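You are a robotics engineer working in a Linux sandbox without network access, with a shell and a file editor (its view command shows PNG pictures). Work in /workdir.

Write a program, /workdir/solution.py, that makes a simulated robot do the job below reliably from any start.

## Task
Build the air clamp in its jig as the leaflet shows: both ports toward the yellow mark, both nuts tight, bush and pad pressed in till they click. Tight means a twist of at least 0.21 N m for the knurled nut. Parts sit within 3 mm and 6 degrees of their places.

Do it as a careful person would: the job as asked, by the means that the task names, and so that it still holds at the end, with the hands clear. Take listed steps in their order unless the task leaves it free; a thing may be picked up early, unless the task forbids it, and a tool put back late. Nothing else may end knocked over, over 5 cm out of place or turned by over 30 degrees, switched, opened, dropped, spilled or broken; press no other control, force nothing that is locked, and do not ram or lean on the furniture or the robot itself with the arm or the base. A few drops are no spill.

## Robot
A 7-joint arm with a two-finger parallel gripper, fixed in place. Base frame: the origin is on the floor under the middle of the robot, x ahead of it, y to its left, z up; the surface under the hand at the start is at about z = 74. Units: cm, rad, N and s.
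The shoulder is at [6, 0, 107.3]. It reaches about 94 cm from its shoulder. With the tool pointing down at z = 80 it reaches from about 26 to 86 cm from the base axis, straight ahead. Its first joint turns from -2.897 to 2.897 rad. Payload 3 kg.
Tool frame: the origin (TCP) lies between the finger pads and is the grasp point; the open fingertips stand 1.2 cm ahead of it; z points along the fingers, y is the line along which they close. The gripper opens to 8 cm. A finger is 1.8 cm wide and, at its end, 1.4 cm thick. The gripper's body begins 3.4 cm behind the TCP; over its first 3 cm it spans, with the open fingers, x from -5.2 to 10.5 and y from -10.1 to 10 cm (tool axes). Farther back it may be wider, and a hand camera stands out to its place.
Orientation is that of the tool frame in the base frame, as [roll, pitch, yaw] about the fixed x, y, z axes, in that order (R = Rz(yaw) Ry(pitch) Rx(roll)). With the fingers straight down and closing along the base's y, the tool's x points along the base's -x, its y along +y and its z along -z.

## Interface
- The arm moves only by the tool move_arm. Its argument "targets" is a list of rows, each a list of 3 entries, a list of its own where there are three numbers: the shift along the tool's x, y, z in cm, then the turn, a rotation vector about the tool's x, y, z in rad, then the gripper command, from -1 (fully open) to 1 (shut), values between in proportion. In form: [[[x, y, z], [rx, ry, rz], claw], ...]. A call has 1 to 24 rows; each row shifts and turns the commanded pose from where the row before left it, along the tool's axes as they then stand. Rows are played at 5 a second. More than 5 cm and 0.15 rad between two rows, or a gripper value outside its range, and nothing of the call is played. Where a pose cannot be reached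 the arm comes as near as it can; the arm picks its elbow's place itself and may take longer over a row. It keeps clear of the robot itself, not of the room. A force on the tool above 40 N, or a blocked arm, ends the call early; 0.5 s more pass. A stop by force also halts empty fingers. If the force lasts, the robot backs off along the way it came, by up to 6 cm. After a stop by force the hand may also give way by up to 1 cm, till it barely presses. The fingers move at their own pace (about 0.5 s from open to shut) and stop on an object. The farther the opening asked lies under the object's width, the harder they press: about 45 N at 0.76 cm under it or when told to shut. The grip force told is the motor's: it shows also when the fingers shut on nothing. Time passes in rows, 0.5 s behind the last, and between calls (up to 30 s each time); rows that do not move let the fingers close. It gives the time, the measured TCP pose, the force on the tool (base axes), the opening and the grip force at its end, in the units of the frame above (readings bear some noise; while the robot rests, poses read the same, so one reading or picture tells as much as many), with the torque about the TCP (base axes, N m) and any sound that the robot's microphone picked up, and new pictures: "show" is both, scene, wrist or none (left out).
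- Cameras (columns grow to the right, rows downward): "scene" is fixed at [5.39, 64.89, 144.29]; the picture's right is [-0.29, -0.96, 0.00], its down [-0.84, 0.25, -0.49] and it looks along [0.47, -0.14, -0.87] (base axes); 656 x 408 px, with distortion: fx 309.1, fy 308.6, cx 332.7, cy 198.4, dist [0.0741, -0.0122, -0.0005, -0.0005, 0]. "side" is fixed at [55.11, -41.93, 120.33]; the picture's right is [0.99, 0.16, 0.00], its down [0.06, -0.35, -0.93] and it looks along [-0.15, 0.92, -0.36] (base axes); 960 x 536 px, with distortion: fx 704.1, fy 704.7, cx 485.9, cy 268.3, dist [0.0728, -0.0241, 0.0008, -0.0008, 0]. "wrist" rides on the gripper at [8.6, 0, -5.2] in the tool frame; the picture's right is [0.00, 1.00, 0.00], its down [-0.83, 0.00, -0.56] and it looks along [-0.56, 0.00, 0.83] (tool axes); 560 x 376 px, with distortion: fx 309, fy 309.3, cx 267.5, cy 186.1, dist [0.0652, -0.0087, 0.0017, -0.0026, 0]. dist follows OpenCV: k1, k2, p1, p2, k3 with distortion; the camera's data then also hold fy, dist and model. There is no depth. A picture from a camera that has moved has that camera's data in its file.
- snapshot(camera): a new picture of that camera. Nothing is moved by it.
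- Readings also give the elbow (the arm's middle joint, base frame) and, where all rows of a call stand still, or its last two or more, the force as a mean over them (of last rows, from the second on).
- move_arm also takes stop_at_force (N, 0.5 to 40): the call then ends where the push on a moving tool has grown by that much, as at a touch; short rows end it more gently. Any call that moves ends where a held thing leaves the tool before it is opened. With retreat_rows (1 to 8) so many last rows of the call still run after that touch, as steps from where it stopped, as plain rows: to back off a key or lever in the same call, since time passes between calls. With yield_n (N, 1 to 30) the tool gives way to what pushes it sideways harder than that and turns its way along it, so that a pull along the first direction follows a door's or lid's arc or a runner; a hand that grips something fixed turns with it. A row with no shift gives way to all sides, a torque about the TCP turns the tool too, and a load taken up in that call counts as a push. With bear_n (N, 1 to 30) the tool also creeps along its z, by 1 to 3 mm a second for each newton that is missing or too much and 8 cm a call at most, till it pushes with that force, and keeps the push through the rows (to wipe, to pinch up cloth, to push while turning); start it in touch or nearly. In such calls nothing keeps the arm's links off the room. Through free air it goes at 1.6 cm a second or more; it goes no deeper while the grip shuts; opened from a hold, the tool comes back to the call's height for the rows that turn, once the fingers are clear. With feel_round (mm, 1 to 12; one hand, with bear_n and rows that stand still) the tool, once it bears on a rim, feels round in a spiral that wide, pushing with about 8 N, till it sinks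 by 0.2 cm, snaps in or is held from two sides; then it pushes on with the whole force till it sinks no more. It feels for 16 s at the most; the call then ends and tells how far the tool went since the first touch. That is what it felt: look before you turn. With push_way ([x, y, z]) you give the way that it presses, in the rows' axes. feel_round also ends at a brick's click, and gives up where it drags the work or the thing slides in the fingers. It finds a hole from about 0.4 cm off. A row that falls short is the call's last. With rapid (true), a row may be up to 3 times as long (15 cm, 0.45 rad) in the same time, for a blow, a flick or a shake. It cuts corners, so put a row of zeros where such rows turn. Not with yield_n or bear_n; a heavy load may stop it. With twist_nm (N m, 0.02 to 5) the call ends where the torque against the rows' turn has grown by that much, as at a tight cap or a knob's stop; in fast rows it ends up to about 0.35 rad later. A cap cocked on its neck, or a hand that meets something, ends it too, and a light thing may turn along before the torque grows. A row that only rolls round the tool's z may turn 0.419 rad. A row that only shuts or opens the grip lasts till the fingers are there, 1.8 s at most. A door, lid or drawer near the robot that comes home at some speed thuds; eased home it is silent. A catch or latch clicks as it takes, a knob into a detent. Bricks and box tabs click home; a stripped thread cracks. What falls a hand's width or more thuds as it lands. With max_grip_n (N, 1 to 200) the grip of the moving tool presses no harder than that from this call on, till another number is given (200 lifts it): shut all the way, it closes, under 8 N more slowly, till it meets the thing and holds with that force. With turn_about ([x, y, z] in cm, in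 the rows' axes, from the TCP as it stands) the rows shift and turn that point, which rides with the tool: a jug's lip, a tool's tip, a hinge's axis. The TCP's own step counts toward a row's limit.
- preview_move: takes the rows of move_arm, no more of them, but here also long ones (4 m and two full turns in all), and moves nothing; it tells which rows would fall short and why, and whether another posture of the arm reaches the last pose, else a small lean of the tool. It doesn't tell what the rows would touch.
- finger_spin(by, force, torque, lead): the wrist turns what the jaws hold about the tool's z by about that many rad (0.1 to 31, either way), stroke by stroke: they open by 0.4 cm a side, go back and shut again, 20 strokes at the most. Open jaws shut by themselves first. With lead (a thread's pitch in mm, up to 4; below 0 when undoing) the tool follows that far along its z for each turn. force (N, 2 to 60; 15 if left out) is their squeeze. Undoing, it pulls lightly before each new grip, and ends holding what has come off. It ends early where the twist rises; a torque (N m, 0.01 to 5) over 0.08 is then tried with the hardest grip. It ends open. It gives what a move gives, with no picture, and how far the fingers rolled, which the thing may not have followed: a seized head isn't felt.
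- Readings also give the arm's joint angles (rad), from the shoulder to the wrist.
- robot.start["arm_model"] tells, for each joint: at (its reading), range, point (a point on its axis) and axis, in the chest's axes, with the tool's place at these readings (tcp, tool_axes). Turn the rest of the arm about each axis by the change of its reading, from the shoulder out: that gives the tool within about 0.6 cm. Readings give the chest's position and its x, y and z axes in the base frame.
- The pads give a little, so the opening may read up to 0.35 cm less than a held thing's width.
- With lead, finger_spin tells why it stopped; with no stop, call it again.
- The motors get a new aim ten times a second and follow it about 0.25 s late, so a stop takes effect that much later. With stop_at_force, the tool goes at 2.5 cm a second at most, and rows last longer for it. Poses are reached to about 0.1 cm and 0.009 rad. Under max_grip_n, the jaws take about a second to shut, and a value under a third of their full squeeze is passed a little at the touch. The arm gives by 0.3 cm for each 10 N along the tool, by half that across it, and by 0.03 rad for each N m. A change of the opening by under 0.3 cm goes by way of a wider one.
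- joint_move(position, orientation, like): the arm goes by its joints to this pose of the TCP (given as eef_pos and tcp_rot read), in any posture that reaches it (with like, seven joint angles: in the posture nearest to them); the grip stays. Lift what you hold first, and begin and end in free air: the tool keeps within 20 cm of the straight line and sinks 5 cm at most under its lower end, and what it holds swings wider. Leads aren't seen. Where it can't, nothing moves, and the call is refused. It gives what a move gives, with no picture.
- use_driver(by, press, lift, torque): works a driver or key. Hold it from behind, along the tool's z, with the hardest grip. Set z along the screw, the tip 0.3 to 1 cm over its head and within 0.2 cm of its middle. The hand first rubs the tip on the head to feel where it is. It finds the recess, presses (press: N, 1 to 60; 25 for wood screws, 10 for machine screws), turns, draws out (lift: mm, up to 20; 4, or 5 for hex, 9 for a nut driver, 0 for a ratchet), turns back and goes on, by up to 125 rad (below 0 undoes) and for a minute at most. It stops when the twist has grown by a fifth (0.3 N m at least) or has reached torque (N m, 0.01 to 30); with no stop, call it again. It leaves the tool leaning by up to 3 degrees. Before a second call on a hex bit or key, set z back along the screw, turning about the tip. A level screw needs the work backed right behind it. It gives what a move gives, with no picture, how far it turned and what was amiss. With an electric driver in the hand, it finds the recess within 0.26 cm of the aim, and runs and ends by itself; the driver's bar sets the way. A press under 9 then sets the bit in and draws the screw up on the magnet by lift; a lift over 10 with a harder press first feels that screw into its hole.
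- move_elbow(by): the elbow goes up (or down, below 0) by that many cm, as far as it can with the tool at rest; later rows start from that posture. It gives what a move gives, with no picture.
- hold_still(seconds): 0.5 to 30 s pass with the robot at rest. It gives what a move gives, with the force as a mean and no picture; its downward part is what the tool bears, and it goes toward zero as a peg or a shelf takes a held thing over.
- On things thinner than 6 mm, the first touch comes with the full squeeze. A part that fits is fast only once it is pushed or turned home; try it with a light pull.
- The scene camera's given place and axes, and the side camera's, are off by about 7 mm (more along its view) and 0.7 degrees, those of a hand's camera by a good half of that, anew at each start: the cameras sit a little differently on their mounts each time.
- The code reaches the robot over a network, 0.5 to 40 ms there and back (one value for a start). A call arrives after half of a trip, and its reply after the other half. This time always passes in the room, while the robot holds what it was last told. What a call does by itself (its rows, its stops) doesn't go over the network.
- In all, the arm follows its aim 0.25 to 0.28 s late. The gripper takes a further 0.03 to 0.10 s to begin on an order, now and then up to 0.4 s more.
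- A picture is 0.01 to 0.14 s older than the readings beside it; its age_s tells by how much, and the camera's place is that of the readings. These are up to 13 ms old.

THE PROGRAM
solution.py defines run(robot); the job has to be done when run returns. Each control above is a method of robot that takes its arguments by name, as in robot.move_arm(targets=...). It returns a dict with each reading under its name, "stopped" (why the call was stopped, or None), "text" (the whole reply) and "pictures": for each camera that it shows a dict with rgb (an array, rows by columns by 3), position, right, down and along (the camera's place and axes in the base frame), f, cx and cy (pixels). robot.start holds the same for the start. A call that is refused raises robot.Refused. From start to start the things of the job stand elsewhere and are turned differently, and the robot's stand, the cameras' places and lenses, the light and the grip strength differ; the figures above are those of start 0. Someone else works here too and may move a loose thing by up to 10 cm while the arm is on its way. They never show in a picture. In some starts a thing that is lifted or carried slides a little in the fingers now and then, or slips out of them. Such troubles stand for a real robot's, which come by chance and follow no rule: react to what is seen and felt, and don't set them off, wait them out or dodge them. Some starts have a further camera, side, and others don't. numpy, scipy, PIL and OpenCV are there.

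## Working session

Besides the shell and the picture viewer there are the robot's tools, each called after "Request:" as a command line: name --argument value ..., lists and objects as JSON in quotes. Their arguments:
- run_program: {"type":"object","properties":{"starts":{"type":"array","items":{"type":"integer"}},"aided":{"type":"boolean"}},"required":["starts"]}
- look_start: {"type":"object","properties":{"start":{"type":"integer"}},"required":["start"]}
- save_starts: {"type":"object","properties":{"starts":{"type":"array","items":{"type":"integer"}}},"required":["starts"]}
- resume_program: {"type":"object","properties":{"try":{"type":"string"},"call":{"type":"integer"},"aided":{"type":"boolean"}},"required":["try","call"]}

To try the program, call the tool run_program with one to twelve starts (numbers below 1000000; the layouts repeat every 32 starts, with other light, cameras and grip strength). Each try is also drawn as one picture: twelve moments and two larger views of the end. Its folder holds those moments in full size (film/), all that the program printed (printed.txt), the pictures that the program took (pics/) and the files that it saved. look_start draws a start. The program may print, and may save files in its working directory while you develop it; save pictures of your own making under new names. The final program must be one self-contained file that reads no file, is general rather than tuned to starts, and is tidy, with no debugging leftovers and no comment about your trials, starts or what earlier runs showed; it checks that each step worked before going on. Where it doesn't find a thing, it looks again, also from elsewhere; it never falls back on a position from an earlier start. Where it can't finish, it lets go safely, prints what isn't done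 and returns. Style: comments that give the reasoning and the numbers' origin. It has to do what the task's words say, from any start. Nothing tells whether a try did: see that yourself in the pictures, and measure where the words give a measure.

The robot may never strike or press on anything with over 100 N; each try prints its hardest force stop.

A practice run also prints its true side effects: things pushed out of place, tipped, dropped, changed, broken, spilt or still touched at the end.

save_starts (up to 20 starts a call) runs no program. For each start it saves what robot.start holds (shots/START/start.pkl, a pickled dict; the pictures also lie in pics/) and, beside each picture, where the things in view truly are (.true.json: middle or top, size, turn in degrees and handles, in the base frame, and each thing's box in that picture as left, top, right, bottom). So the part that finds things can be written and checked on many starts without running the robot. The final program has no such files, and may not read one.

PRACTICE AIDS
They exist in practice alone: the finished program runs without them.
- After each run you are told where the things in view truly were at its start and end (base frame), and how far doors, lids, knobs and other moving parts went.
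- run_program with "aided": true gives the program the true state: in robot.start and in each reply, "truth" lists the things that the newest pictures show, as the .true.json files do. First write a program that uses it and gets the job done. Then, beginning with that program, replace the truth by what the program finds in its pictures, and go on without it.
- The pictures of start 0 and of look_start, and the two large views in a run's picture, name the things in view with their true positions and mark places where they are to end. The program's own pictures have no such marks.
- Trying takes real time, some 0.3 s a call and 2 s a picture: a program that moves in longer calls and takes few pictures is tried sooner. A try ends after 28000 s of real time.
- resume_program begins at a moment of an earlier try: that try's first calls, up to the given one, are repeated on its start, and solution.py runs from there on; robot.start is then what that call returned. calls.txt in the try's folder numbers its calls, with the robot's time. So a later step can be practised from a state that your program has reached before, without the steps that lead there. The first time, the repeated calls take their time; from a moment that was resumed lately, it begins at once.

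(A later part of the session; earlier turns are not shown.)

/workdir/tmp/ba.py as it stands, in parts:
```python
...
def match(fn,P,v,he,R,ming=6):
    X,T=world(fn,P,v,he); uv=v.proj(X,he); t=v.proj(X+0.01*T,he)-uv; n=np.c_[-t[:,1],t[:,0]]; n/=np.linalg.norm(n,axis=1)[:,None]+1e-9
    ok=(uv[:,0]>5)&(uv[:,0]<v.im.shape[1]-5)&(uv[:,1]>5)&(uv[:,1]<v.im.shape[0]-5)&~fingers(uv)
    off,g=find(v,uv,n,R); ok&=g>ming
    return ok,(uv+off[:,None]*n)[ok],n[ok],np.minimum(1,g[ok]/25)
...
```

```bash
cd /workdir; L=runs/037_start96/log.txt; a=$(grep -n "attempt pad" $L | head -1 | cut -d: -f1); sed -n "$a,+125p" $L | cut -c1-165 | grep -v "move_arm 3  ->"
```

```text
> attempt pad @563
> make_room pad 0.25 
< make_room  
> pick pad 
   #564 t1198 move_arm 2  -> 4.28 0.05 94.83  F[ 0. -1.  1.]  op 3.93  aim[ 0.07 -0.07 -0.01]
   #565 t1203 move_arm 23  -> 24.34 18.89 94.15  F[-0. -0.  0.]  op 3.80  aim[ 0.24 -0.23 -0.15]
   #566 t1205 move_arm 10 {'show': 'wrist'} -> 24.46 18.86 83.05  F[0. 0. 0.]  op 3.80  aim[ 0.12 -0.2  -0.03]
      fit v127/1 pad (24.61 18.59 74.00 | yaw 45.0 tilt 0.0 0.0) d[-0.04 -0.09  0.  ] sup 0.78/1.00 
   #567 t1210 move_arm 21 {'stop_at_force': 6.0, 'show': 'wrist'} -> 24.60 18.67 76.03  F[ 0. -1.  0.]  op 3.80  aim[ 0.01 -0.1  -0.01]
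      fit v128/2 pad (24.59 18.70 74.00 | yaw 45.0 tilt 0.0 0.0) d[0.07 0.09 0.  ] sup 0.76/1.00 
   #569 t1214 move_arm 7 {'show': 'wrist'} -> 24.47 18.67 78.98  F[-0. -0. -0.]  op 2.48  aim[ 0.14 -0.1   0.04]
      fit v129/1 pad (24.46 18.71 76.93 | yaw 45.0 tilt -0.2 -0.2) d[-0.01 -0.    0.  ] sup 0.69/0.72 hand [0.57 0.01 1.97]
      fit v129/1 pad (24.46 18.71 76.92 | yaw 45.0 tilt 0.1 -0.2) d[-0.02 -0.    0.  ] sup 0.71/0.71 hand [0.56 0.02 1.98]
< pick held (24.46 18.71 76.92 | yaw 45.0 tilt 0.1 -0.2) 
> line_up 94.04 piston 
   #570 t1216 move_arm 8  -> 24.70 18.63 95.89  F[-0.  1. -1.]  op 2.48  aim[-0.09 -0.06  0.21]
   #571 t1219 move_arm 11  -> 0.15 -0.09 95.98  F[ 1. -1. -0.]  op 2.48  aim[-0.04 -0.07  0.12]
   #572 t1220 move_arm 4 {'show': 'wrist'} -> 0.18 -0.07 95.98  F[ 0. -0.  1.]  op 2.48  aim[-0.07 -0.09  0.12]
      fit v130/1 pad (0.15 -0.06 93.94 | yaw 89.8 tilt 0.3 -0.4) d[-0.01  0.   -0.01] sup 0.72/0.74 hand [0.56 0.02 1.97]
      fit v130/1 pad (0.14 -0.05 93.92 | yaw 89.8 tilt -0.0 -0.0) d[-0.01  0.    0.  ] sup 0.69/0.72 hand [0.55 0.02 1.98]
      fit v130/1 piston (0.11 -0.12 78.44 | yaw -0.0 tilt 0.0 0.0) d[ 0.04 -0.    0.  ] sup 0.68/0.20 
< line_up held (0.14 -0.05 93.92 | yaw 89.8 tilt -0.0 -0.0) 
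> line_up 91.34 piston 
   #573 t1223 move_arm 12 {'stop_at_force': 6.0, 'show': 'wrist'} -> 0.20 -0.27 93.59  F[0. 0. 0.]  op 2.48  aim[-0.04  0.13 -0.19]
      fit v131/1 pad (0.08 -0.18 91.50 | yaw 89.7 tilt 2.0 -2.4) d[-0.09 -0.    0.06] sup 0.88/0.74 hand [0.46 0.02 2.04]
      fit v131/1 pad (0.16 -0.25 91.53 | yaw 89.8 tilt 0.1 -0.1) d[ 0.01  0.   -0.  ] sup 0.70/0.74 hand [0.56 0.02 1.98]
      fit v131/2 piston (0.11 -0.13 78.44 | yaw -0.0 tilt 0.0 0.0) d[-0.01 -0.    0.  ] sup 1.00/0.10 
< line_up held (0.17 -0.16 91.49 | yaw 89.7 tilt 2.0 -2.4) 
> lower 89.64 6.00 
   #579 t1230 move_arm 12 {'stop_at_force': 6.0} -> 0.24 -0.21 93.03  F[ 0. -0.  1.]  op 2.48 stopped in row 5: the force on the tool changed by as much as was asked
< lower held (0.12 -0.12 90.94 | yaw 89.7 tilt 2.0 -2.4) True
   #580 t1232 move_arm 5 {'stop_at_force': 15.0} -> 0.24 -0.20 93.63  F[ 0. -0. -0.]  op 2.48  aim[-0.06  0.02  0.1 ]
> line_up 91.34 piston 
   #581 t1234 move_arm 5 {'stop_at_force': 6.0, 'show': 'wrist'} -> 0.24 -0.16 93.27  F[ 0. -0. -1.]  op 2.48  aim[-0.09  0.02  0.17]
      fit v132/1 pad (0.17 -0.14 91.17 | yaw 89.8 tilt 0.2 0.0) d[-0.02 -0.    0.01] sup 0.90/0.74 hand [0.44 0.02 2.05]
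      fit v132/1 pad (0.19 -0.16 91.18 | yaw 89.8 tilt 0.2 0.1) d[ 0.  0. -0.] sup 0.90/0.74 hand [0.46 0.02 2.04]
      fit v132/3 piston (0.10 -0.14 78.44 | yaw -0.0 tilt 0.0 0.0) d[-0.01 -0.    0.  ] sup 1.00/0.09 
< line_up held (0.17 -0.17 91.18 | yaw 89.8 tilt 0.2 0.1) 
> lower 89.64 7.00 
   #587 t1241 move_arm 11 {'stop_at_force': 7.0} -> 0.13 -0.09 93.07  F[-0. -1.  0.]  op 2.48 stopped in row 5: the force on the tool changed by as much as was asked
< lower held (0.08 -0.10 90.98 | yaw 89.8 tilt 0.2 0.1) True
   #588 t1242 move_arm 5 {'stop_at_force': 15.0} -> 0.15 -0.12 93.76  F[ 0.  0. -0.]  op 2.48  aim[ 0.02  0.16 -0.02]
> line_up 91.34 piston 
   #589 t1244 move_arm 6 {'stop_at_force': 6.0, 'show': 'wrist'} -> 0.21 -0.31 93.38  F[ 1. -1. -0.]  op 2.48  aim[-0.03  0.14  0.06]
      fit v133/1 pad (0.13 -0.29 91.28 | yaw 89.8 tilt 0.3 0.2) d[-0.04  0.    0.02] sup 0.88/0.74 hand [0.43 0.02 2.06]
      fit v133/1 pad (0.16 -0.31 91.29 | yaw 89.8 tilt 0.2 0.1) d[-0.  0.  0.] sup 0.88/0.74 hand [0.46 0.02 2.04]
      fit v133/4 piston (0.11 -0.15 78.44 | yaw -0.0 tilt 0.0 0.0) d[-0.   -0.01  0.  ] sup 0.92/0.09 
< line_up held (0.11 -0.21 91.29 | yaw 89.8 tilt 0.2 0.1) 
> lower 89.64 8.00 
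   #595 t1252 move_arm 11 {'stop_at_force': 8.0} -> 0.20 -0.14 93.07  F[ 0. -0.  1.]  op 2.48 stopped in row 5: the force on the tool changed by as much as was asked
< lower held (0.14 -0.14 90.98 | yaw 89.7 tilt 0.3 -0.1) True
   #596 t1253 move_arm 5 {'stop_at_force': 15.0} -> 0.04 -0.23 93.67  F[-1. -0.  1.]  op 2.48  aim[0.04 0.11 0.07]
> line_up 91.34 piston 
   #597 t1255 move_arm 5 {'stop_at_force': 6.0, 'show': 'wrist'} -> 0.15 -0.17 93.43  F[0. 0. 0.]  op 2.48  aim[-0.01  0.09  0.01]
      fit v134/1 pad (0.11 -0.18 91.34 | yaw 89.8 tilt 0.1 0.2) d[-0. -0.  0.] sup 0.92/0.74 hand [0.46 0.02 2.04]
      fit v134/1 pad (0.11 -0.18 91.34 | yaw 89.8 tilt 0.1 0.3) d[ 0. -0. -0.] sup 0.92/0.74 hand [0.46 0.02 2.04]
      fit v134/5 piston (0.11 -0.15 78.44 | yaw -0.0 tilt 0.0 0.0) d[ 0.   -0.01  0.  ] sup 0.79/0.10 
< line_up held (0.07 -0.07 91.36 | yaw 89.8 tilt 0.1 0.3) 
> lower 89.64 9.00 
   #599 t1258 move_arm 12 {'stop_at_force': 9.0} -> 0.28 -0.13 93.08  F[ 0. -1.  0.]  op 2.48 stopped in row 5: the force on the tool changed by as much as was asked
< lower held (0.24 -0.14 90.99 | yaw 89.7 tilt 0.1 0.3) True
   #600 t1259 move_arm 5 {'stop_at_force': 15.0} -> 0.12 -0.11 93.81  F[ 0. -1. -0.]  op 2.48  aim[ 0.02  0.1  -0.07]
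> line_up 91.34 piston 
   #601 t1261 move_arm 6 {'stop_at_force': 6.0, 'show': 'wrist'} -> 0.10 -0.35 93.48  F[ 0. -0.  2.]  op 2.48  aim[ 0.01  0.14 -0.04]
      fit v135/1 pad (0.05 -0.36 91.39 | yaw 89.8 tilt 0.1 0.3) d[-0.  0.  0.] sup 0.92/0.74 hand [0.46 0.02 2.04]
      fit v135/1 pad (0.05 -0.36 91.39 | yaw 89.8 tilt 0.1 0.2) d[ 0.  0. -0.] sup 0.90/0.74 hand [0.47 0.02 2.04]
      fit v135/6 piston (0.11 -0.15 78.44 | yaw -0.0 tilt 0.0 0.0) d[-0. -0.  0.] sup 0.93/0.10 
< line_up held (0.01 -0.18 91.46 | yaw 89.8 tilt 0.1 0.2) 
> lower 89.64 9.00 
   #607 t1269 move_arm 12 {'stop_at_force': 9.0} -> 0.06 -0.17 93.08  F[ 0. -1.  2.]  op 2.48 stopped in row 6: the force on the tool changed by as much as was asked
< lower held (0.01 -0.17 90.99 | yaw 89.7 tilt 0.1 0.0) True
   #608 t1270 move_arm 5 {'stop_at_force': 15.0} -> 0.15 -0.12 93.65  F[-0.  1. -0.]  op 2.48  aim[-0.1   0.06  0.09]
> line_up 91.34 piston 
   #609 t1272 move_arm 6 {'stop_at_force': 6.0, 'show': 'wrist'} -> 0.28 -0.28 93.30  F[-1. -0. -1.]  op 2.48  aim[-0.03  0.16  0.14]
      fit v136/1 pad (0.21 -0.26 91.20 | yaw 89.7 tilt 0.1 -0.1) d[-0.03 -0.    0.02] sup 0.90/0.74 hand [0.43 0.02 2.06]
      fit v136/1 pad (0.24 -0.28 91.21 | yaw 89.7 tilt 0.1 0.0) d[-0. -0.  0.] sup 0.90/0.74 hand [0.46 0.02 2.04]
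      fit v136/7 piston (0.11 -0.15 78.44 | yaw 0.0 tilt 0.0 0.0) d[ 0. -0.  0.] sup 0.92/0.09 
< line_up held (0.20 -0.16 91.12 | yaw 89.7 tilt 0.1 0.0) 
> lower 89.64 9.00 
   #611 t1275 move_arm 11 {'stop_at_force': 9.0} -> 0.21 -0.04 93.08  F[0. 0. 2.]  op 2.48 stopped in row 6: the force on the tool changed by as much as was asked; t
< lower held (0.16 -0.03 90.99 | yaw 89.8 tilt 0.2 -0.4) True
   #612 t1276 move_arm 5 {'stop_at_force': 15.0} -> 0.15 -0.25 93.61  F[-1.  0.  0.]  op 2.48  aim[0.08 0.23 0.13]
> line_up 91.34 piston 
   #613 t1278 move_arm 6 {'stop_at_force': 6.0, 'show': 'wrist'} -> 0.04 -0.25 93.27  F[-0. -0. -1.]  op 2.48  aim[0.02 0.16 0.17]
      fit v137/1 pad (-0.04 -0.23 91.16 | yaw 89.9 tilt -0.0 -0.0) d[-0.04  0.01  0.02] sup 0.90/0.74 hand [0.42 0.02 2.07]
      fit v137/1 pad (-0.00 -0.26 91.18 | yaw 89.9 tilt 0.0 0.1) d[ 0.  0. -0.] sup 0.84/0.74 hand [0.47 0.02 2.04]
      fit v137/8 piston (0.11 -0.15 78.44 | yaw 0.0 tilt 0.0 0.0) d[-0. -0.  0.] sup 1.00/0.09 
< line_up held (-0.02 -0.23 91.26 | yaw 89.9 tilt 0.0 0.1) 
> lower 89.64 9.00 
   #619 t1287 move_arm 11 {'stop_at_force': 9.0} -> -0.06 -0.02 92.03  F[-1.  3.  5.]  op 2.48 heard: snap aim[ 0.08  0.05 -0.21]
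< lower held (-0.11 -0.02 89.94 | yaw 89.8 tilt 0.2 -0.2) False
> press_home 0.60 
> let_go 
   #620 t1288 move_arm 2  -> -0.05 -0.02 92.04  F[-1.  3.  2.]  op 2.48  aim[ 0.06  0.05 -0.01]
   #621 t1290 move_arm 2  -> -0.04 -0.01 92.04  F[-1.  0. -0.]  op 3.18  aim[ 0.05  0.04 -0.01]
   #622 t1293 move_arm 17 {'stop_at_force': 10.0, 'show': 'wrist'} -> 0.08 -0.02 97.00  F[0. 0. 0.]  op 3.18  aim[-0.07  0.05  0.03]
> confirm pad 
      fit v138/1 pad (0.08 -0.13 90.04 | yaw 0.0 tilt 0.0 0.0) d[-0.01  0.03 -0.  ] sup 0.96/1.00 
```

```bash
cd /workdir; cat tmp/mates.py; python3 - <<'P'
import re,glob,collections,numpy as np
np.set_printoptions(precision=2,suppress=True)
n=0
for f in sorted(glob.glob('runs/0[23]*/log.txt')):
    L=open(f).read().split('\n')
    for i in range(len(L)-1):
        pat=r'\s+fit v(\d+)/1 ([a-z ]+) \((.*)\| yaw \S+ tilt (\S+) (\S+)\) d\[(.*?)\] sup ([\d.]+)/([\d.]+) hand \[(.*)\]'
        a,b=re.match(pat,L[i]),re.match(pat,L[i+1])
        if not(a and b and a.group(1)==b.group(1)) or re.match(pat,L[i+2]) and re.match(pat,L[i+2]).group(1)==a.group(1) or 'block' in a.group(2): continue
        n+=1
        pa,pb=[np.array(m.group(3).split(),float) for m in (a,b)]
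        gain=float(a.group(7))-float(b.group(7)); dz=pa[2]-pb[2]
        if gain>(-0.03 if abs(dz)>0.25 else 0.15):
            nxt=[l for l in L[i:i+150] if l.startswith('< lower') or l.startswith('!!')][:2]
            print(f.split('/')[1],'v'+a.group(1),a.group(2),'dz %.2f dxy %.2f'%(dz,np.hypot(*(pa-pb)[:2])),'tilt %.1f'%np.hypot(float(a.group(4))-float(b.group(4)),float(a.group(5))-float(b.group(5))),a.group(7),b.group(7),[re.sub(r'\|.*\)','',x)[8:50] for x in nxt[:1]])
print(n)
P
```

```text
import glob,re,collections,numpy as np
S=collections.defaultdict(list)
for f in sorted(glob.glob('/workdir/runs/0[2-9]*/log.txt')):
    if f.split('/')[3]<'022': continue
    inl=False; last=None
    for l in open(f):
        if l.startswith('> attempt'): step=l[10:].split('@')[0].strip()
        if l.startswith('> line_up'): inl=True; last=None
        if l.startswith('!!'): inl=False
        if l.startswith('< line_up'):
            inl=False
            if last: S[step].append((*last,f.split('/')[3]))
        if inl and 'fit v' in l and 'hand' not in l:
            last=tuple(float(x) for x in re.search(r'sup ([\d.]+)/([\d.]+)',l).groups())
for k,v in S.items(): print(k,len(v),sorted(v)[:4])
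020_start54 v25 barrel dz 0.08 dxy 0.26 tilt 0.6 0.94 0.62 ['held (26.09 1.45 74.57  True']
020_start56 v47 piston dz -0.49 dxy 0.15 tilt 0.4 0.62 0.57 ['held (-12.96 -13.46 74.22  True']
022_start35 v68 washer dz 0.00 dxy 0.03 tilt 4.6 0.83 0.67 ['held (-4.50 -0.01 87.38  False']
022_start35 v74 washer dz 0.03 dxy 0.10 tilt 5.4 0.93 0.73 ['held (4.32 -0.07 87.39  False']
022_start35 v109 pad dz -0.07 dxy 0.13 tilt 2.5 0.93 0.69 ['held (-0.04 -0.05 89.95  False']
022_start47 v90 washer dz 0.09 dxy 0.09 tilt 5.4 0.93 0.67 ['held (4.34 -0.03 87.43  False']
022_start47 v125 pad dz -0.08 dxy 0.13 tilt 2.5 0.95 0.66 ['held (-0.02 -0.01 89.93  False']
022_start51 v112 pad dz -0.10 dxy 0.17 tilt 2.6 0.95 0.70 ['held (0.04 0.13 89.91  True']
022_start53 v15 pad dz -0.07 dxy 0.14 tilt 2.7 0.86 0.64 ['held (-9.09 -16.92 73.98  True']
022_start53 v126 pad dz -0.08 dxy 0.16 tilt 2.7 0.93 0.70 ['held (-0.07 0.01 89.91  False']
024_start41 v15 washer dz 0.11 dxy 0.12 tilt 6.7 0.93 0.60 ['the washer has tipped in the fingers']
024_start41 v29 washer dz 0.20 dxy 0.14 tilt 7.4 0.94 0.29 ['the washer has tipped in the fingers']
024_start44 v31 washer dz 0.08 dxy 0.11 tilt 5.6 0.84 0.67 []
024_start48 v15 washer dz 0.07 dxy 0.06 tilt 3.9 0.94 0.72 []
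024_start52 v15 washer dz 0.05 dxy 0.05 tilt 5.3 0.73 0.58 ['ge there is no place to put the washer']
026_start64 v75 washer dz 0.08 dxy 0.05 tilt 5.3 0.86 0.69 ['held (4.37 0.07 87.42  False']
026_start65 v37 barrel dz 0.04 dxy 0.08 tilt 0.1 0.90 0.75 ['own stopped on the way: out of reach']
026_start66 v30 barrel dz 0.09 dxy 0.04 tilt 0.5 0.95 0.77 ['held (-0.10 0.06 77.06  True']
026_start66 v109 pad dz -0.09 dxy 0.17 tilt 2.4 0.95 0.68 ['held (-0.07 0.02 89.87  False']
026_start68 v84 washer dz -0.01 dxy 0.04 tilt 3.9 0.91 0.75 ['held (4.39 0.03 87.30  False']
026_start68 v119 pad dz -0.09 dxy 0.15 tilt 2.5 0.98 0.69 ['held (0.01 -0.05 89.92  True']
026_start69 v124 pad dz -0.07 dxy 0.16 tilt 2.4 0.85 0.70 ['held (0.03 0.01 89.97  True']
026_start69 v125 pad dz -0.07 dxy 0.14 tilt 2.4 0.87 0.72 ['held (0.03 0.01 89.97  True']
026_start70 v88 washer dz -0.18 dxy 0.16 tilt 1.5 0.91 0.58 ['held (-4.40 0.02 87.35  False']
026_start70 v129 pad dz -0.08 dxy 0.14 tilt 2.5 0.93 0.66 ['held (-0.13 0.11 89.85  False']
026_start70 v130 pad dz -0.03 dxy 0.07 tilt 2.1 0.95 0.77 ['held (-0.13 0.11 89.85  False']
026_start71 v31 barrel dz 0.10 dxy 0.21 tilt 0.6 0.82 0.61 ['held (-0.03 0.02 77.09  True']
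026_start71 v111 pad dz -0.07 dxy 0.15 tilt 2.6 0.94 0.70 ['held (-0.01 0.06 89.90  True']
026_start71 v113 pad dz -0.03 dxy 0.06 tilt 1.7 0.93 0.77 ['held (-0.01 0.06 89.90  True']
026_start72 v117 pad dz -0.07 dxy 0.13 tilt 2.5 0.95 0.68 ['held (-0.04 0.01 89.92  False']
028_start44 v27 washer dz 0.16 dxy 0.09 tilt 2.4 0.98 0.26 ['held (25.45 -12.32 74.20  False']
028_start48 v15 washer dz 0.08 dxy 0.08 tilt 2.9 0.85 0.67 ['held (27.78 -4.13 74.03  False']
029_start44 v36 ring dz 0.04 dxy 0.06 tilt 3.0 0.93 0.75 ['held (-24.45 -14.92 74.06  True']
029_start49 v28 ring dz -0.14 dxy 0.01 tilt 2.2 0.96 0.70 ['held (12.60 -14.70 74.01  False']
031_start67 v28 barrel dz 0.10 dxy 0.03 tilt 0.4 0.93 0.72 ['held (-0.04 0.06 77.09  True']
031_start67 v123 pad dz -0.02 dxy 0.07 tilt 2.3 0.91 0.66 ['held (-0.04 0.05 89.92  True']
031_start73 v118 washer dz 0.22 dxy 0.06 tilt 0.8 0.95 0.20 ['held (4.41 0.03 88.42  True']
031_start73 v121 washer dz -0.01 dxy 0.11 tilt 4.6 1.00 0.76 ['held (4.47 0.02 88.40  True']
031_start73 v138 nut dz -0.23 dxy 0.07 tilt 2.1 0.95 0.74 ['held (-19.90 -12.53 73.99  True']
031_start73 v160 nut dz 0.10 dxy 0.23 tilt 2.3 0.96 0.73 ['held (-22.90 -5.36 74.11  True']
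031_start73 v179 pad dz -0.07 dxy 0.13 tilt 2.5 0.89 0.68 ['held (-0.07 0.02 89.92  False']
031_start74 v103 nut dz -0.33 dxy 0.35 tilt 4.0 0.86 0.29 ['held (4.38 -0.03 88.33  True']
031_start74 v116 pad dz -0.06 dxy 0.12 tilt 2.4 0.86 0.66 ['held (0.04 0.05 90.65  True']
031_start76 v158 pad dz -0.09 dxy 0.15 tilt 2.5 0.98 0.76 ['up stopped on the way: the held thing left']
032_start44 v15 spacer dz 0.07 dxy 0.12 tilt 0.9 0.91 0.73 ['held (25.45 -12.43 74.08  True']
034_start78 v24 barrel dz 0.11 dxy 0.04 tilt 0.4 0.89 0.69 ['held (-21.91 -2.18 74.08  True']
034_start79 v47 ring dz 0.04 dxy 0.07 tilt 0.8 0.97 0.74 ['up stopped on the way: the held thing left']
034_start83 v52 pad dz -0.09 dxy 0.16 tilt 2.3 0.95 0.64 ['own stopped on the way: the held thing lef']
034_start83 v76 barrel dz 0.06 dxy 0.02 tilt 0.7 0.86 0.71 ['held (-28.44 -3.46 73.98  True']
034_start83 v118 washer dz 0.08 dxy 0.09 tilt 5.1 1.00 0.65 ['held (-4.36 0.00 87.43  False']
034_start84 v37 barrel dz 0.08 dxy 0.04 tilt 0.4 0.94 0.77 ['held (0.02 0.01 77.06  True']
034_start84 v139 pad dz -0.08 dxy 0.14 tilt 2.4 1.00 0.71 ['held (-0.01 -0.02 89.91  True']
034_start85 v15 pad dz -0.03 dxy 0.09 tilt 2.3 0.88 0.67 ['held (-9.26 -16.76 74.02  True']
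034_start85 v38 barrel dz 0.15 dxy 0.02 tilt 0.4 0.83 0.62 ['held (0.06 -0.06 77.15  True']
036_start86 v31 barrel dz 0.11 dxy 0.04 tilt 0.6 0.92 0.77 ['held (-0.13 -0.04 76.99  True']
036_start86 v91 nut dz 0.20 dxy 0.37 tilt 3.3 0.96 0.79 ['held (-4.34 -0.02 88.47  True']
036_start86 v97 nut dz -0.08 dxy 0.13 tilt 4.8 0.92 0.59 ['held (-4.38 -0.07 88.39  True']
036_start86 v129 pad dz -0.08 dxy 0.15 tilt 2.5 0.91 0.67 ['held (-0.12 0.04 89.91  True']
036_start87 v110 pad dz -0.10 dxy 0.16 tilt 2.5 0.97 0.64 ['held (-0.03 0.02 89.92  False']
036_start87 v112 pad dz -0.02 dxy 0.07 tilt 2.0 0.97 0.81 ['held (-0.03 0.02 89.92  False']
036_start88 v87 washer dz -0.01 dxy 0.06 tilt 3.0 0.99 0.84 ['held (4.30 -0.05 87.36  False']
036_start88 v122 pad dz -0.06 dxy 0.12 tilt 2.7 0.95 0.73 ['held (-0.11 0.03 89.95  True']
036_start89 v77 washer dz 0.05 dxy 0.06 tilt 3.1 0.97 0.82 ['held (4.39 0.15 88.09  True']
036_start89 v86 nut dz -0.10 dxy 0.21 tilt 3.0 0.91 0.29 ['held (-4.31 0.02 88.50  True']
036_start89 v93 nut dz -0.03 dxy 0.03 tilt 3.6 0.92 0.67 ['held (-4.36 0.17 88.37  True']
036_start89 v110 nut dz 0.16 dxy 0.27 tilt 2.9 0.94 0.78 ['held (4.49 -0.00 88.28  True']
036_start89 v124 pad dz -0.07 dxy 0.12 tilt 2.5 0.95 0.73 ['held (0.04 0.05 89.93  False']
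036_start90 v107 pad dz -0.11 dxy 0.16 tilt 2.4 0.98 0.67 ['held (-0.03 0.05 89.88  True']
036_start91 v149 pad dz -0.08 dxy 0.15 tilt 2.5 0.86 0.67 ['held (-0.07 0.07 89.91  False']
036_start92 v78 washer dz -0.02 dxy 0.05 tilt 3.2 0.97 0.81 ['held (-4.43 -0.01 87.36  False']
036_start92 v83 washer dz 0.02 dxy 0.07 tilt 2.8 1.00 0.83 ['held (4.36 -0.02 87.38  False']
036_start92 v118 pad dz -0.12 dxy 0.16 tilt 2.5 0.84 0.64 ['held (0.02 0.02 89.91  False']
036_start93 v70 washer dz 0.11 dxy 0.15 tilt 4.6 0.93 0.74 ['held (-4.39 -0.00 87.51  False']
036_start93 v76 washer dz 0.08 dxy 0.12 tilt 5.7 0.91 0.69 ['held (4.42 0.03 87.48  False']
036_start93 v116 pad dz -0.07 dxy 0.13 tilt 2.6 0.97 0.69 ['held (-0.04 0.13 89.92  True']
036_start93 v118 pad dz -0.03 dxy 0.06 tilt 1.8 0.95 0.79 ['held (-0.04 0.13 89.92  True']
037_start100 v71 washer dz 0.02 dxy 0.05 tilt 2.3 0.86 0.62 ['held (-4.41 -0.07 87.47  False']
037_start100 v77 washer dz 0.04 dxy 0.09 tilt 4.8 0.90 0.58 ['held (4.44 -0.11 88.12  True']
037_start100 v114 pad dz -0.06 dxy 0.12 tilt 2.8 0.95 0.64 ['held (0.07 -0.03 89.95  True']
037_start101 v92 washer dz -0.22 dxy 0.22 tilt 1.4 0.94 0.69 ['held (4.33 -0.09 87.29  False']
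037_start101 v127 pad dz -0.07 dxy 0.15 tilt 2.9 0.94 0.76 ['held (0.08 0.02 89.92  True']
037_start102 v90 washer dz -0.01 dxy 0.11 tilt 5.1 0.88 0.69 ['held (4.37 0.08 87.37  False']
037_start102 v124 pad dz -0.12 dxy 0.22 tilt 2.4 0.95 0.69 ['held (-0.08 0.04 89.87  False']
037_start103 v17 washer dz 0.14 dxy 0.23 tilt 7.9 0.91 0.68 ['the washer has tipped in the fingers']
037_start103 v98 washer dz 0.01 dxy 0.04 tilt 3.0 0.98 0.77 ['held (4.41 -0.02 87.32  False']
037_start103 v103 nut dz 0.17 dxy 0.33 tilt 3.4 0.92 0.74 ['held (-4.40 -0.03 88.44  True']
037_start103 v141 pad dz -0.09 dxy 0.18 tilt 2.7 0.88 0.69 ['held (0.01 0.01 89.90  True']
037_start94 v28 barrel dz 0.09 dxy 0.04 tilt 0.4 0.90 0.75 ['held (-0.08 -0.00 76.97  True']
037_start94 v85 nut dz 0.13 dxy 0.25 tilt 3.0 0.89 0.73 ['held (-4.39 0.05 88.28  True']
037_start94 v113 pad dz -0.09 dxy 0.13 tilt 2.2 0.84 0.66 ['held (-0.04 -0.06 89.88  False']
037_start95 v27 barrel dz -0.09 dxy 0.03 tilt 1.1 0.76 0.52 ['held (-0.08 0.00 76.88  False']
037_start95 v104 nut dz 0.10 dxy 0.16 tilt 2.1 0.89 0.74 ['held (4.42 -0.14 88.13  True']
037_start95 v118 pad dz -0.08 dxy 0.14 tilt 2.3 0.98 0.70 ['held (0.02 -0.08 89.91  False']
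037_start96 v83 washer dz 0.06 dxy 0.07 tilt 5.1 0.97 0.74 ['held (-4.42 0.00 87.47  False']
037_start96 v131 pad dz -0.03 dxy 0.11 tilt 3.0 0.88 0.70 ['held (0.12 -0.12 90.94  True']
037_start97 v82 nut dz -0.28 dxy 0.23 tilt 2.2 0.86 0.19 ['held (-4.39 -0.01 88.30  True']
037_start97 v111 pad dz -0.07 dxy 0.13 tilt 2.6 0.89 0.67 ['held (0.02 -0.01 89.95  True']
037_start98 v27 barrel dz 0.10 dxy 0.04 tilt 0.3 0.98 0.82 ['held (-0.09 0.05 77.11  True']
037_start98 v67 washer dz 0.03 dxy 0.08 tilt 4.8 0.90 0.74 ['held (-4.45 0.02 87.35  False']
037_start98 v73 washer dz 0.03 dxy 0.08 tilt 4.6 0.93 0.72 ['held (4.38 0.09 88.07  True']
037_start98 v109 pad dz -0.06 dxy 0.12 tilt 2.5 1.00 0.67 ['held (-0.04 0.02 89.93  True']
037_start99 v28 barrel dz 0.10 dxy 0.05 tilt 0.3 0.94 0.65 ['held (-0.01 -0.01 77.08  True']
037_start99 v75 washer dz 0.08 dxy 0.07 tilt 4.8 0.95 0.66 ['held (-4.43 0.02 87.44  False']
037_start99 v117 pad dz -0.08 dxy 0.13 tilt 2.4 0.93 0.65 ['held (-0.13 0.03 89.91  False']
1556
```

```bash
cd /workdir; grep "fit v" runs/037_start96/log.txt | grep -v hand | awk -F'[()]' '{split($2,a," "); if (a[1]>-6 && a[1]<6 && a[2]>-2 && a[2]<2) print}' | grep -v "nut" | cut -c1-120; head -12 runs/037_start96/log.txt | cut -c1-150
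```

```text
      fit v18/1 rear block (-0.01 -0.05 75.02 | yaw 0.1 tilt 0.0 0.0) d[-0.04 -0.03  0.02] sup 0.80/0.93 
      fit v39/1 rear block (-0.05 -0.06 75.02 | yaw -0.0 tilt 0.0 0.0) d[-0.03  0.02  0.  ] sup 0.91/0.49 
      fit v40/2 rear block (-0.01 -0.06 75.02 | yaw -0.1 tilt 0.0 0.0) d[ 0.02 -0.03  0.  ] sup 0.92/0.47 
      fit v41/1 ring (-0.07 0.00 77.62 | yaw 0.0 tilt 0.0 0.0) d[ 0.01  0.08 -0.  ] sup 0.86/0.86 
      fit v45/1 rear block (-0.04 -0.01 75.02 | yaw -0.0 tilt 0.0 0.0) d[0.02 0.05 0.  ] sup 0.72/0.51 
      fit v46/2 rear block (-0.04 -0.01 75.02 | yaw -0.0 tilt 0.0 0.0) d[0. 0. 0.] sup 0.70/0.47 
      fit v47/1 barrel (-0.05 -0.08 77.05 | yaw 0.0 tilt 0.0 0.0) d[-0.06 -0.05  0.03] sup 0.85/0.87 
      fit v51/1 barrel (-0.02 -0.07 77.05 | yaw 0.0 tilt 0.0 0.0) d[ 0.03 -0.01  0.  ] sup 0.89/0.56 
      fit v52/2 barrel (-0.01 -0.09 77.05 | yaw 0.0 tilt 0.0 0.0) d[-0.01 -0.02  0.  ] sup 0.85/0.54 
      fit v53/1 piston (0.03 -0.12 78.44 | yaw -0.0 tilt 0.0 0.0) d[ 0.01 -0.05 -0.01] sup 0.79/0.51 
      fit v57/1 piston (0.04 -0.12 78.44 | yaw -0.0 tilt 0.0 0.0) d[ 0.01 -0.    0.  ] sup 0.82/0.57 
      fit v58/2 piston (0.07 -0.13 78.44 | yaw -0.0 tilt 0.0 0.0) d[ 0.   -0.03  0.  ] sup 0.88/0.42 
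      fit v59/1 spacer (0.04 -0.14 80.04 | yaw 0.0 tilt 0.0 0.0) d[-0.02  0.02  0.  ] sup 0.92/0.15 
      fit v60/2 spacer (0.02 -0.13 80.05 | yaw 0.0 tilt 0.0 0.0) d[-0.01  0.02  0.  ] sup 0.76/0.41 
      fit v64/1 piston (0.08 -0.14 78.44 | yaw -0.0 tilt 0.0 0.0) d[ 0.01 -0.01  0.  ] sup 0.81/0.45 
      fit v65/2 piston (0.08 -0.14 78.44 | yaw -0.0 tilt 0.0 0.0) d[ 0.   -0.01  0.  ] sup 0.76/0.28 
      fit v66/1 ring (0.02 -0.13 82.05 | yaw 0.0 tilt 0.0 0.0) d[-0.04  0.05  0.01] sup 0.94/0.20 
      fit v67/2 ring (-0.00 -0.11 82.05 | yaw 0.0 tilt 0.0 0.0) d[-0.    0.03  0.  ] sup 0.73/0.58 
      fit v71/1 rear block (-0.04 -0.01 75.02 | yaw -0.0 tilt 0.0 0.0) d[0. 0. 0.] sup 0.00/0.00 
      fit v72/2 rear block (-0.04 -0.01 75.02 | yaw -0.0 tilt 0.0 0.0) d[0. 0. 0.] sup 0.00/0.00 
      fit v73/3 rear block (-0.04 -0.01 75.02 | yaw -0.0 tilt 0.0 0.0) d[0. 0. 0.] sup 0.00/0.00 
      fit v74/1 front block (-0.00 -0.10 84.41 | yaw -0.3 tilt 0.0 0.0) d[-0.03 -0.09 -0.01] sup 0.99/0.82 
      fit v78/1 piston (0.09 -0.13 78.44 | yaw -0.0 tilt 0.0 0.0) d[0.01 0.   0.  ] sup 0.72/0.23 
      fit v79/2 piston (0.08 -0.14 78.44 | yaw -0.0 tilt 0.0 0.0) d[-0.01 -0.01  0.  ] sup 0.82/0.12 
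      fit v80/1 bush (0.03 -0.14 85.60 | yaw 0.0 tilt 0.0 0.0) d[-0.03  0.04  0.01] sup 1.00/0.36 
      fit v84/1 rear block (-0.01 -0.04 75.02 | yaw 0.0 tilt 0.0 0.0) d[ 0.   -0.04  0.  ] sup 0.73/0.17 
      fit v85/2 rear block (-0.03 -0.06 75.02 | yaw -0.0 tilt 0.0 0.0) d[-0.03 -0.    0.  ] sup 0.88/0.15 
      fit v86/1 washer (-4.35 -0.07 87.01 | yaw -0.0 tilt 0.0 0.0) d[ 0.04 -0.07 -0.02] sup 0.83/0.45 
      fit v90/1 rear block (-0.03 -0.05 75.02 | yaw -0.1 tilt 0.0 0.0) d[0.   0.01 0.  ] sup 0.86/0.31 
      fit v91/2 rear block (-0.02 -0.06 75.02 | yaw -0.1 tilt 0.0 0.0) d[ 0.01 -0.01  0.  ] sup 0.91/0.28 
      fit v92/1 washer (4.44 -0.08 87.01 | yaw -0.0 tilt 0.0 0.0) d[ 0.03 -0.05 -0.01] sup 0.84/0.42 
      fit v96/1 rear block (-0.00 -0.08 75.02 | yaw 0.1 tilt 0.0 0.0) d[-0.   -0.02  0.  ] sup 0.83/0.26 
      fit v97/2 rear block (-0.02 -0.06 75.02 | yaw 0.3 tilt 0.0 0.0) d[-0.    0.02  0.  ] sup 0.78/0.27 
      fit v115/1 rear block (-0.06 -0.04 75.02 | yaw 0.3 tilt 0.0 0.0) d[-0.01  0.04  0.  ] sup 0.89/0.27 
      fit v116/2 rear block (-0.06 -0.04 75.02 | yaw 0.3 tilt 0.0 0.0) d[-0.  0.  0.] sup 0.83/0.25 
      fit v130/1 piston (0.11 -0.12 78.44 | yaw -0.0 tilt 0.0 0.0) d[ 0.04 -0.    0.  ] sup 0.68/0.20 
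      fit v131/2 piston (0.11 -0.13 78.44 | yaw -0.0 tilt 0.0 0.0) d[-0.01 -0.    0.  ] sup 1.00/0.10 
      fit v132/3 piston (0.10 -0.14 78.44 | yaw -0.0 tilt 0.0 0.0) d[-0.01 -0.    0.  ] sup 1.00/0.09 
      fit v133/4 piston (0.11 -0.15 78.44 | yaw -0.0 tilt 0.0 0.0) d[-0.   -0.01  0.  ] sup 0.92/0.09 
      fit v134/5 piston (0.11 -0.15 78.44 | yaw -0.0 tilt 0.0 0.0) d[ 0.   -0.01  0.  ] sup 0.79/0.10 
      fit v135/6 piston (0.11 -0.15 78.44 | yaw -0.0 tilt 0.0 0.0) d[-0. -0.  0.] sup 0.93/0.10 
      fit v136/7 piston (0.11 -0.15 78.44 | yaw 0.0 tilt 0.0 0.0) d[ 0. -0.  0.] sup 0.92/0.09 
      fit v137/8 piston (0.11 -0.15 78.44 | yaw 0.0 tilt 0.0 0.0) d[-0. -0.  0.] sup 1.00/0.09 
      fit v138/1 pad (0.08 -0.13 90.04 | yaw 0.0 tilt 0.0 0.0) d[-0.01  0.03 -0.  ] sup 0.96/1.00 
   #1 t1 move_arm 3  -> 25.80 42.20 109.92  F[0. 0. 0.]  op 8.00  
   #2 t4 move_arm 14 {'show': 'wrist'} -> 28.22 47.07 110.00  F[-0.  0. -1.]  op 8.00  
> overview 
   #3 t9 move_arm 17 {'show': 'wrist'} -> 21.52 -21.31 107.15  F[-0. -1.  1.]  op 8.00  aim[-0.01  0.28 -0.15]
   #4 t11 move_arm 10 {'show': 'wrist'} -> -0.61 -16.68 107.04  F[-1. -0. -0.]  op 8.00  aim[ 0.16 -0.13 -0.04]
   #5 t14 move_arm 10 {'show': 'wrist'} -> -22.36 -19.92 107.03  F[-0. -0. -1.]  op 8.00  aim[-0.23  0.06 -0.03]
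   #6 t16 move_arm 10 {'show': 'wrist'} -> -28.82 -0.41 106.91  F[-0.  1.  0.]  op 8.00  aim[ 0.08 -0.22  0.09]
   #7 t19 move_arm 9 {'show': 'wrist'} -> -9.93 4.65 106.86  F[-1.  1.  1.]  op 8.00  aim[0.19 0.04 0.14]
   #8 t21 move_arm 9 {'show': 'wrist'} -> 9.66 4.09 106.86  F[ 2.  0. -0.]  op 8.00  aim[0.32 0.08 0.14]
   #9 t24 move_arm 9 {'show': 'wrist'} -> 29.05 -2.26 107.19  F[ 0.  1. -1.]  op 8.00  aim[-0.39  0.12 -0.19]
< overview  
   #10 t27 move_arm 16 {'show': 'wrist'} -> -7.40 -1.83 93.76  F[ 0. -1. -1.]  op 8.00  aim[ 0.09  0.04 -0.13]
```

```bash
cd /workdir/tmp; python3 show.py 037_start98 420 107 108 109 110 67 73 79 80; grep -n "fit v\(107\|108\|109\|110\|67\|73\|79\|80\)/" ../runs/037_start98/log.txt | cut -c1-150
```

```text
369:      fit v67/1 washer (-4.48 -0.13 91.32 | yaw 89.9 tilt 3.0 3.5) d[ 0.02  0.08 -0.03] sup 0.90/0.78 hand [-0.14  0.02  1.07]
370:      fit v67/1 washer (-4.45 -0.06 91.29 | yaw 89.7 tilt -0.1 -0.2) d[-0.    0.01  0.  ] sup 0.74/0.75 hand [-0.16 -0.05  1.1 ]
371:      fit v67/1 rear block (-0.01 0.05 75.01 | yaw -0.0 tilt 0.0 0.0) d[ 0.03 -0.02  0.  ] sup 0.65/0.16 
409:      fit v73/1 washer (4.40 0.16 91.33 | yaw 50.2 tilt 3.1 3.4) d[ 0.01  0.09 -0.02] sup 0.93/0.79 hand [-0.2   0.02  1.04]
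410:      fit v73/1 washer (4.44 0.23 91.30 | yaw 50.2 tilt 0.0 -0.0) d[-0.02  0.01  0.  ] sup 0.72/0.77 hand [-0.22 -0.05  1.07]
411:      fit v73/1 rear block (0.02 0.07 75.01 | yaw 0.0 tilt 0.0 0.0) d[0.   0.03 0.  ] sup 0.89/0.31 
452:      fit v79/1 nut (16.26 -7.43 77.01 | yaw 44.5 tilt -0.6 1.8) d[ 0.08  0.04 -0.08] sup 0.87/0.78 hand [0.09 0.02 2.18]
453:      fit v79/1 nut (16.22 -7.32 76.93 | yaw 44.5 tilt 0.0 -0.0) d[-0.04  0.03 -0.  ] sup 0.81/0.78 hand [-0.03  0.01  2.26]
459:      fit v80/1 nut (-4.22 0.19 91.29 | yaw 165.5 tilt -1.1 -1.3) d[ 0.1   0.01 -0.06] sup 0.83/0.78 hand [0.06 0.02 2.2 ]
460:      fit v80/1 nut (-4.28 0.10 91.23 | yaw 165.5 tilt 0.1 -0.0) d[-0.01  0.01 -0.  ] sup 0.81/0.79 hand [-0.04  0.02  2.26]
461:      fit v80/1 rear block (0.03 -0.01 75.01 | yaw 0.3 tilt 0.0 0.0) d[-0.05 -0.06  0.  ] sup 0.72/0.23 
812:      fit v107/1 pad (24.26 -1.25 74.00 | yaw 44.3 tilt 0.0 0.0) d[-0.03 -0.05  0.  ] sup 0.97/1.00 
814:      fit v108/2 pad (24.25 -1.21 74.00 | yaw 44.4 tilt 0.0 0.0) d[0.02 0.04 0.  ] sup 0.76/1.00 
817:      fit v109/1 pad (24.20 -1.21 76.95 | yaw 44.4 tilt 1.1 -2.2) d[-0.12 -0.03  0.06] sup 1.00/0.65 hand [-0.12  0.02  1.83]
818:      fit v109/1 pad (24.24 -1.32 77.01 | yaw 44.4 tilt -0.0 0.0) d[-0.   -0.02  0.  ] sup 0.67/0.63 hand [-0.    0.03  1.77]
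824:      fit v110/1 pad (0.19 0.08 93.90 | yaw 59.9 tilt 1.6 -1.0) d[-0.08  0.    0.04] sup 0.91/0.63 hand [-0.19  0.02  1.87]
825:      fit v110/1 pad (0.24 0.03 93.95 | yaw 59.9 tilt 0.0 0.1) d[0. 0. 0.] sup 0.80/0.65 hand [-0.12  0.02  1.83]
826:      fit v110/1 piston (0.01 0.02 78.45 | yaw 0.0 tilt 0.0 0.0) d[-0.05 -0.01  0.  ] sup 0.82/0.20 
```

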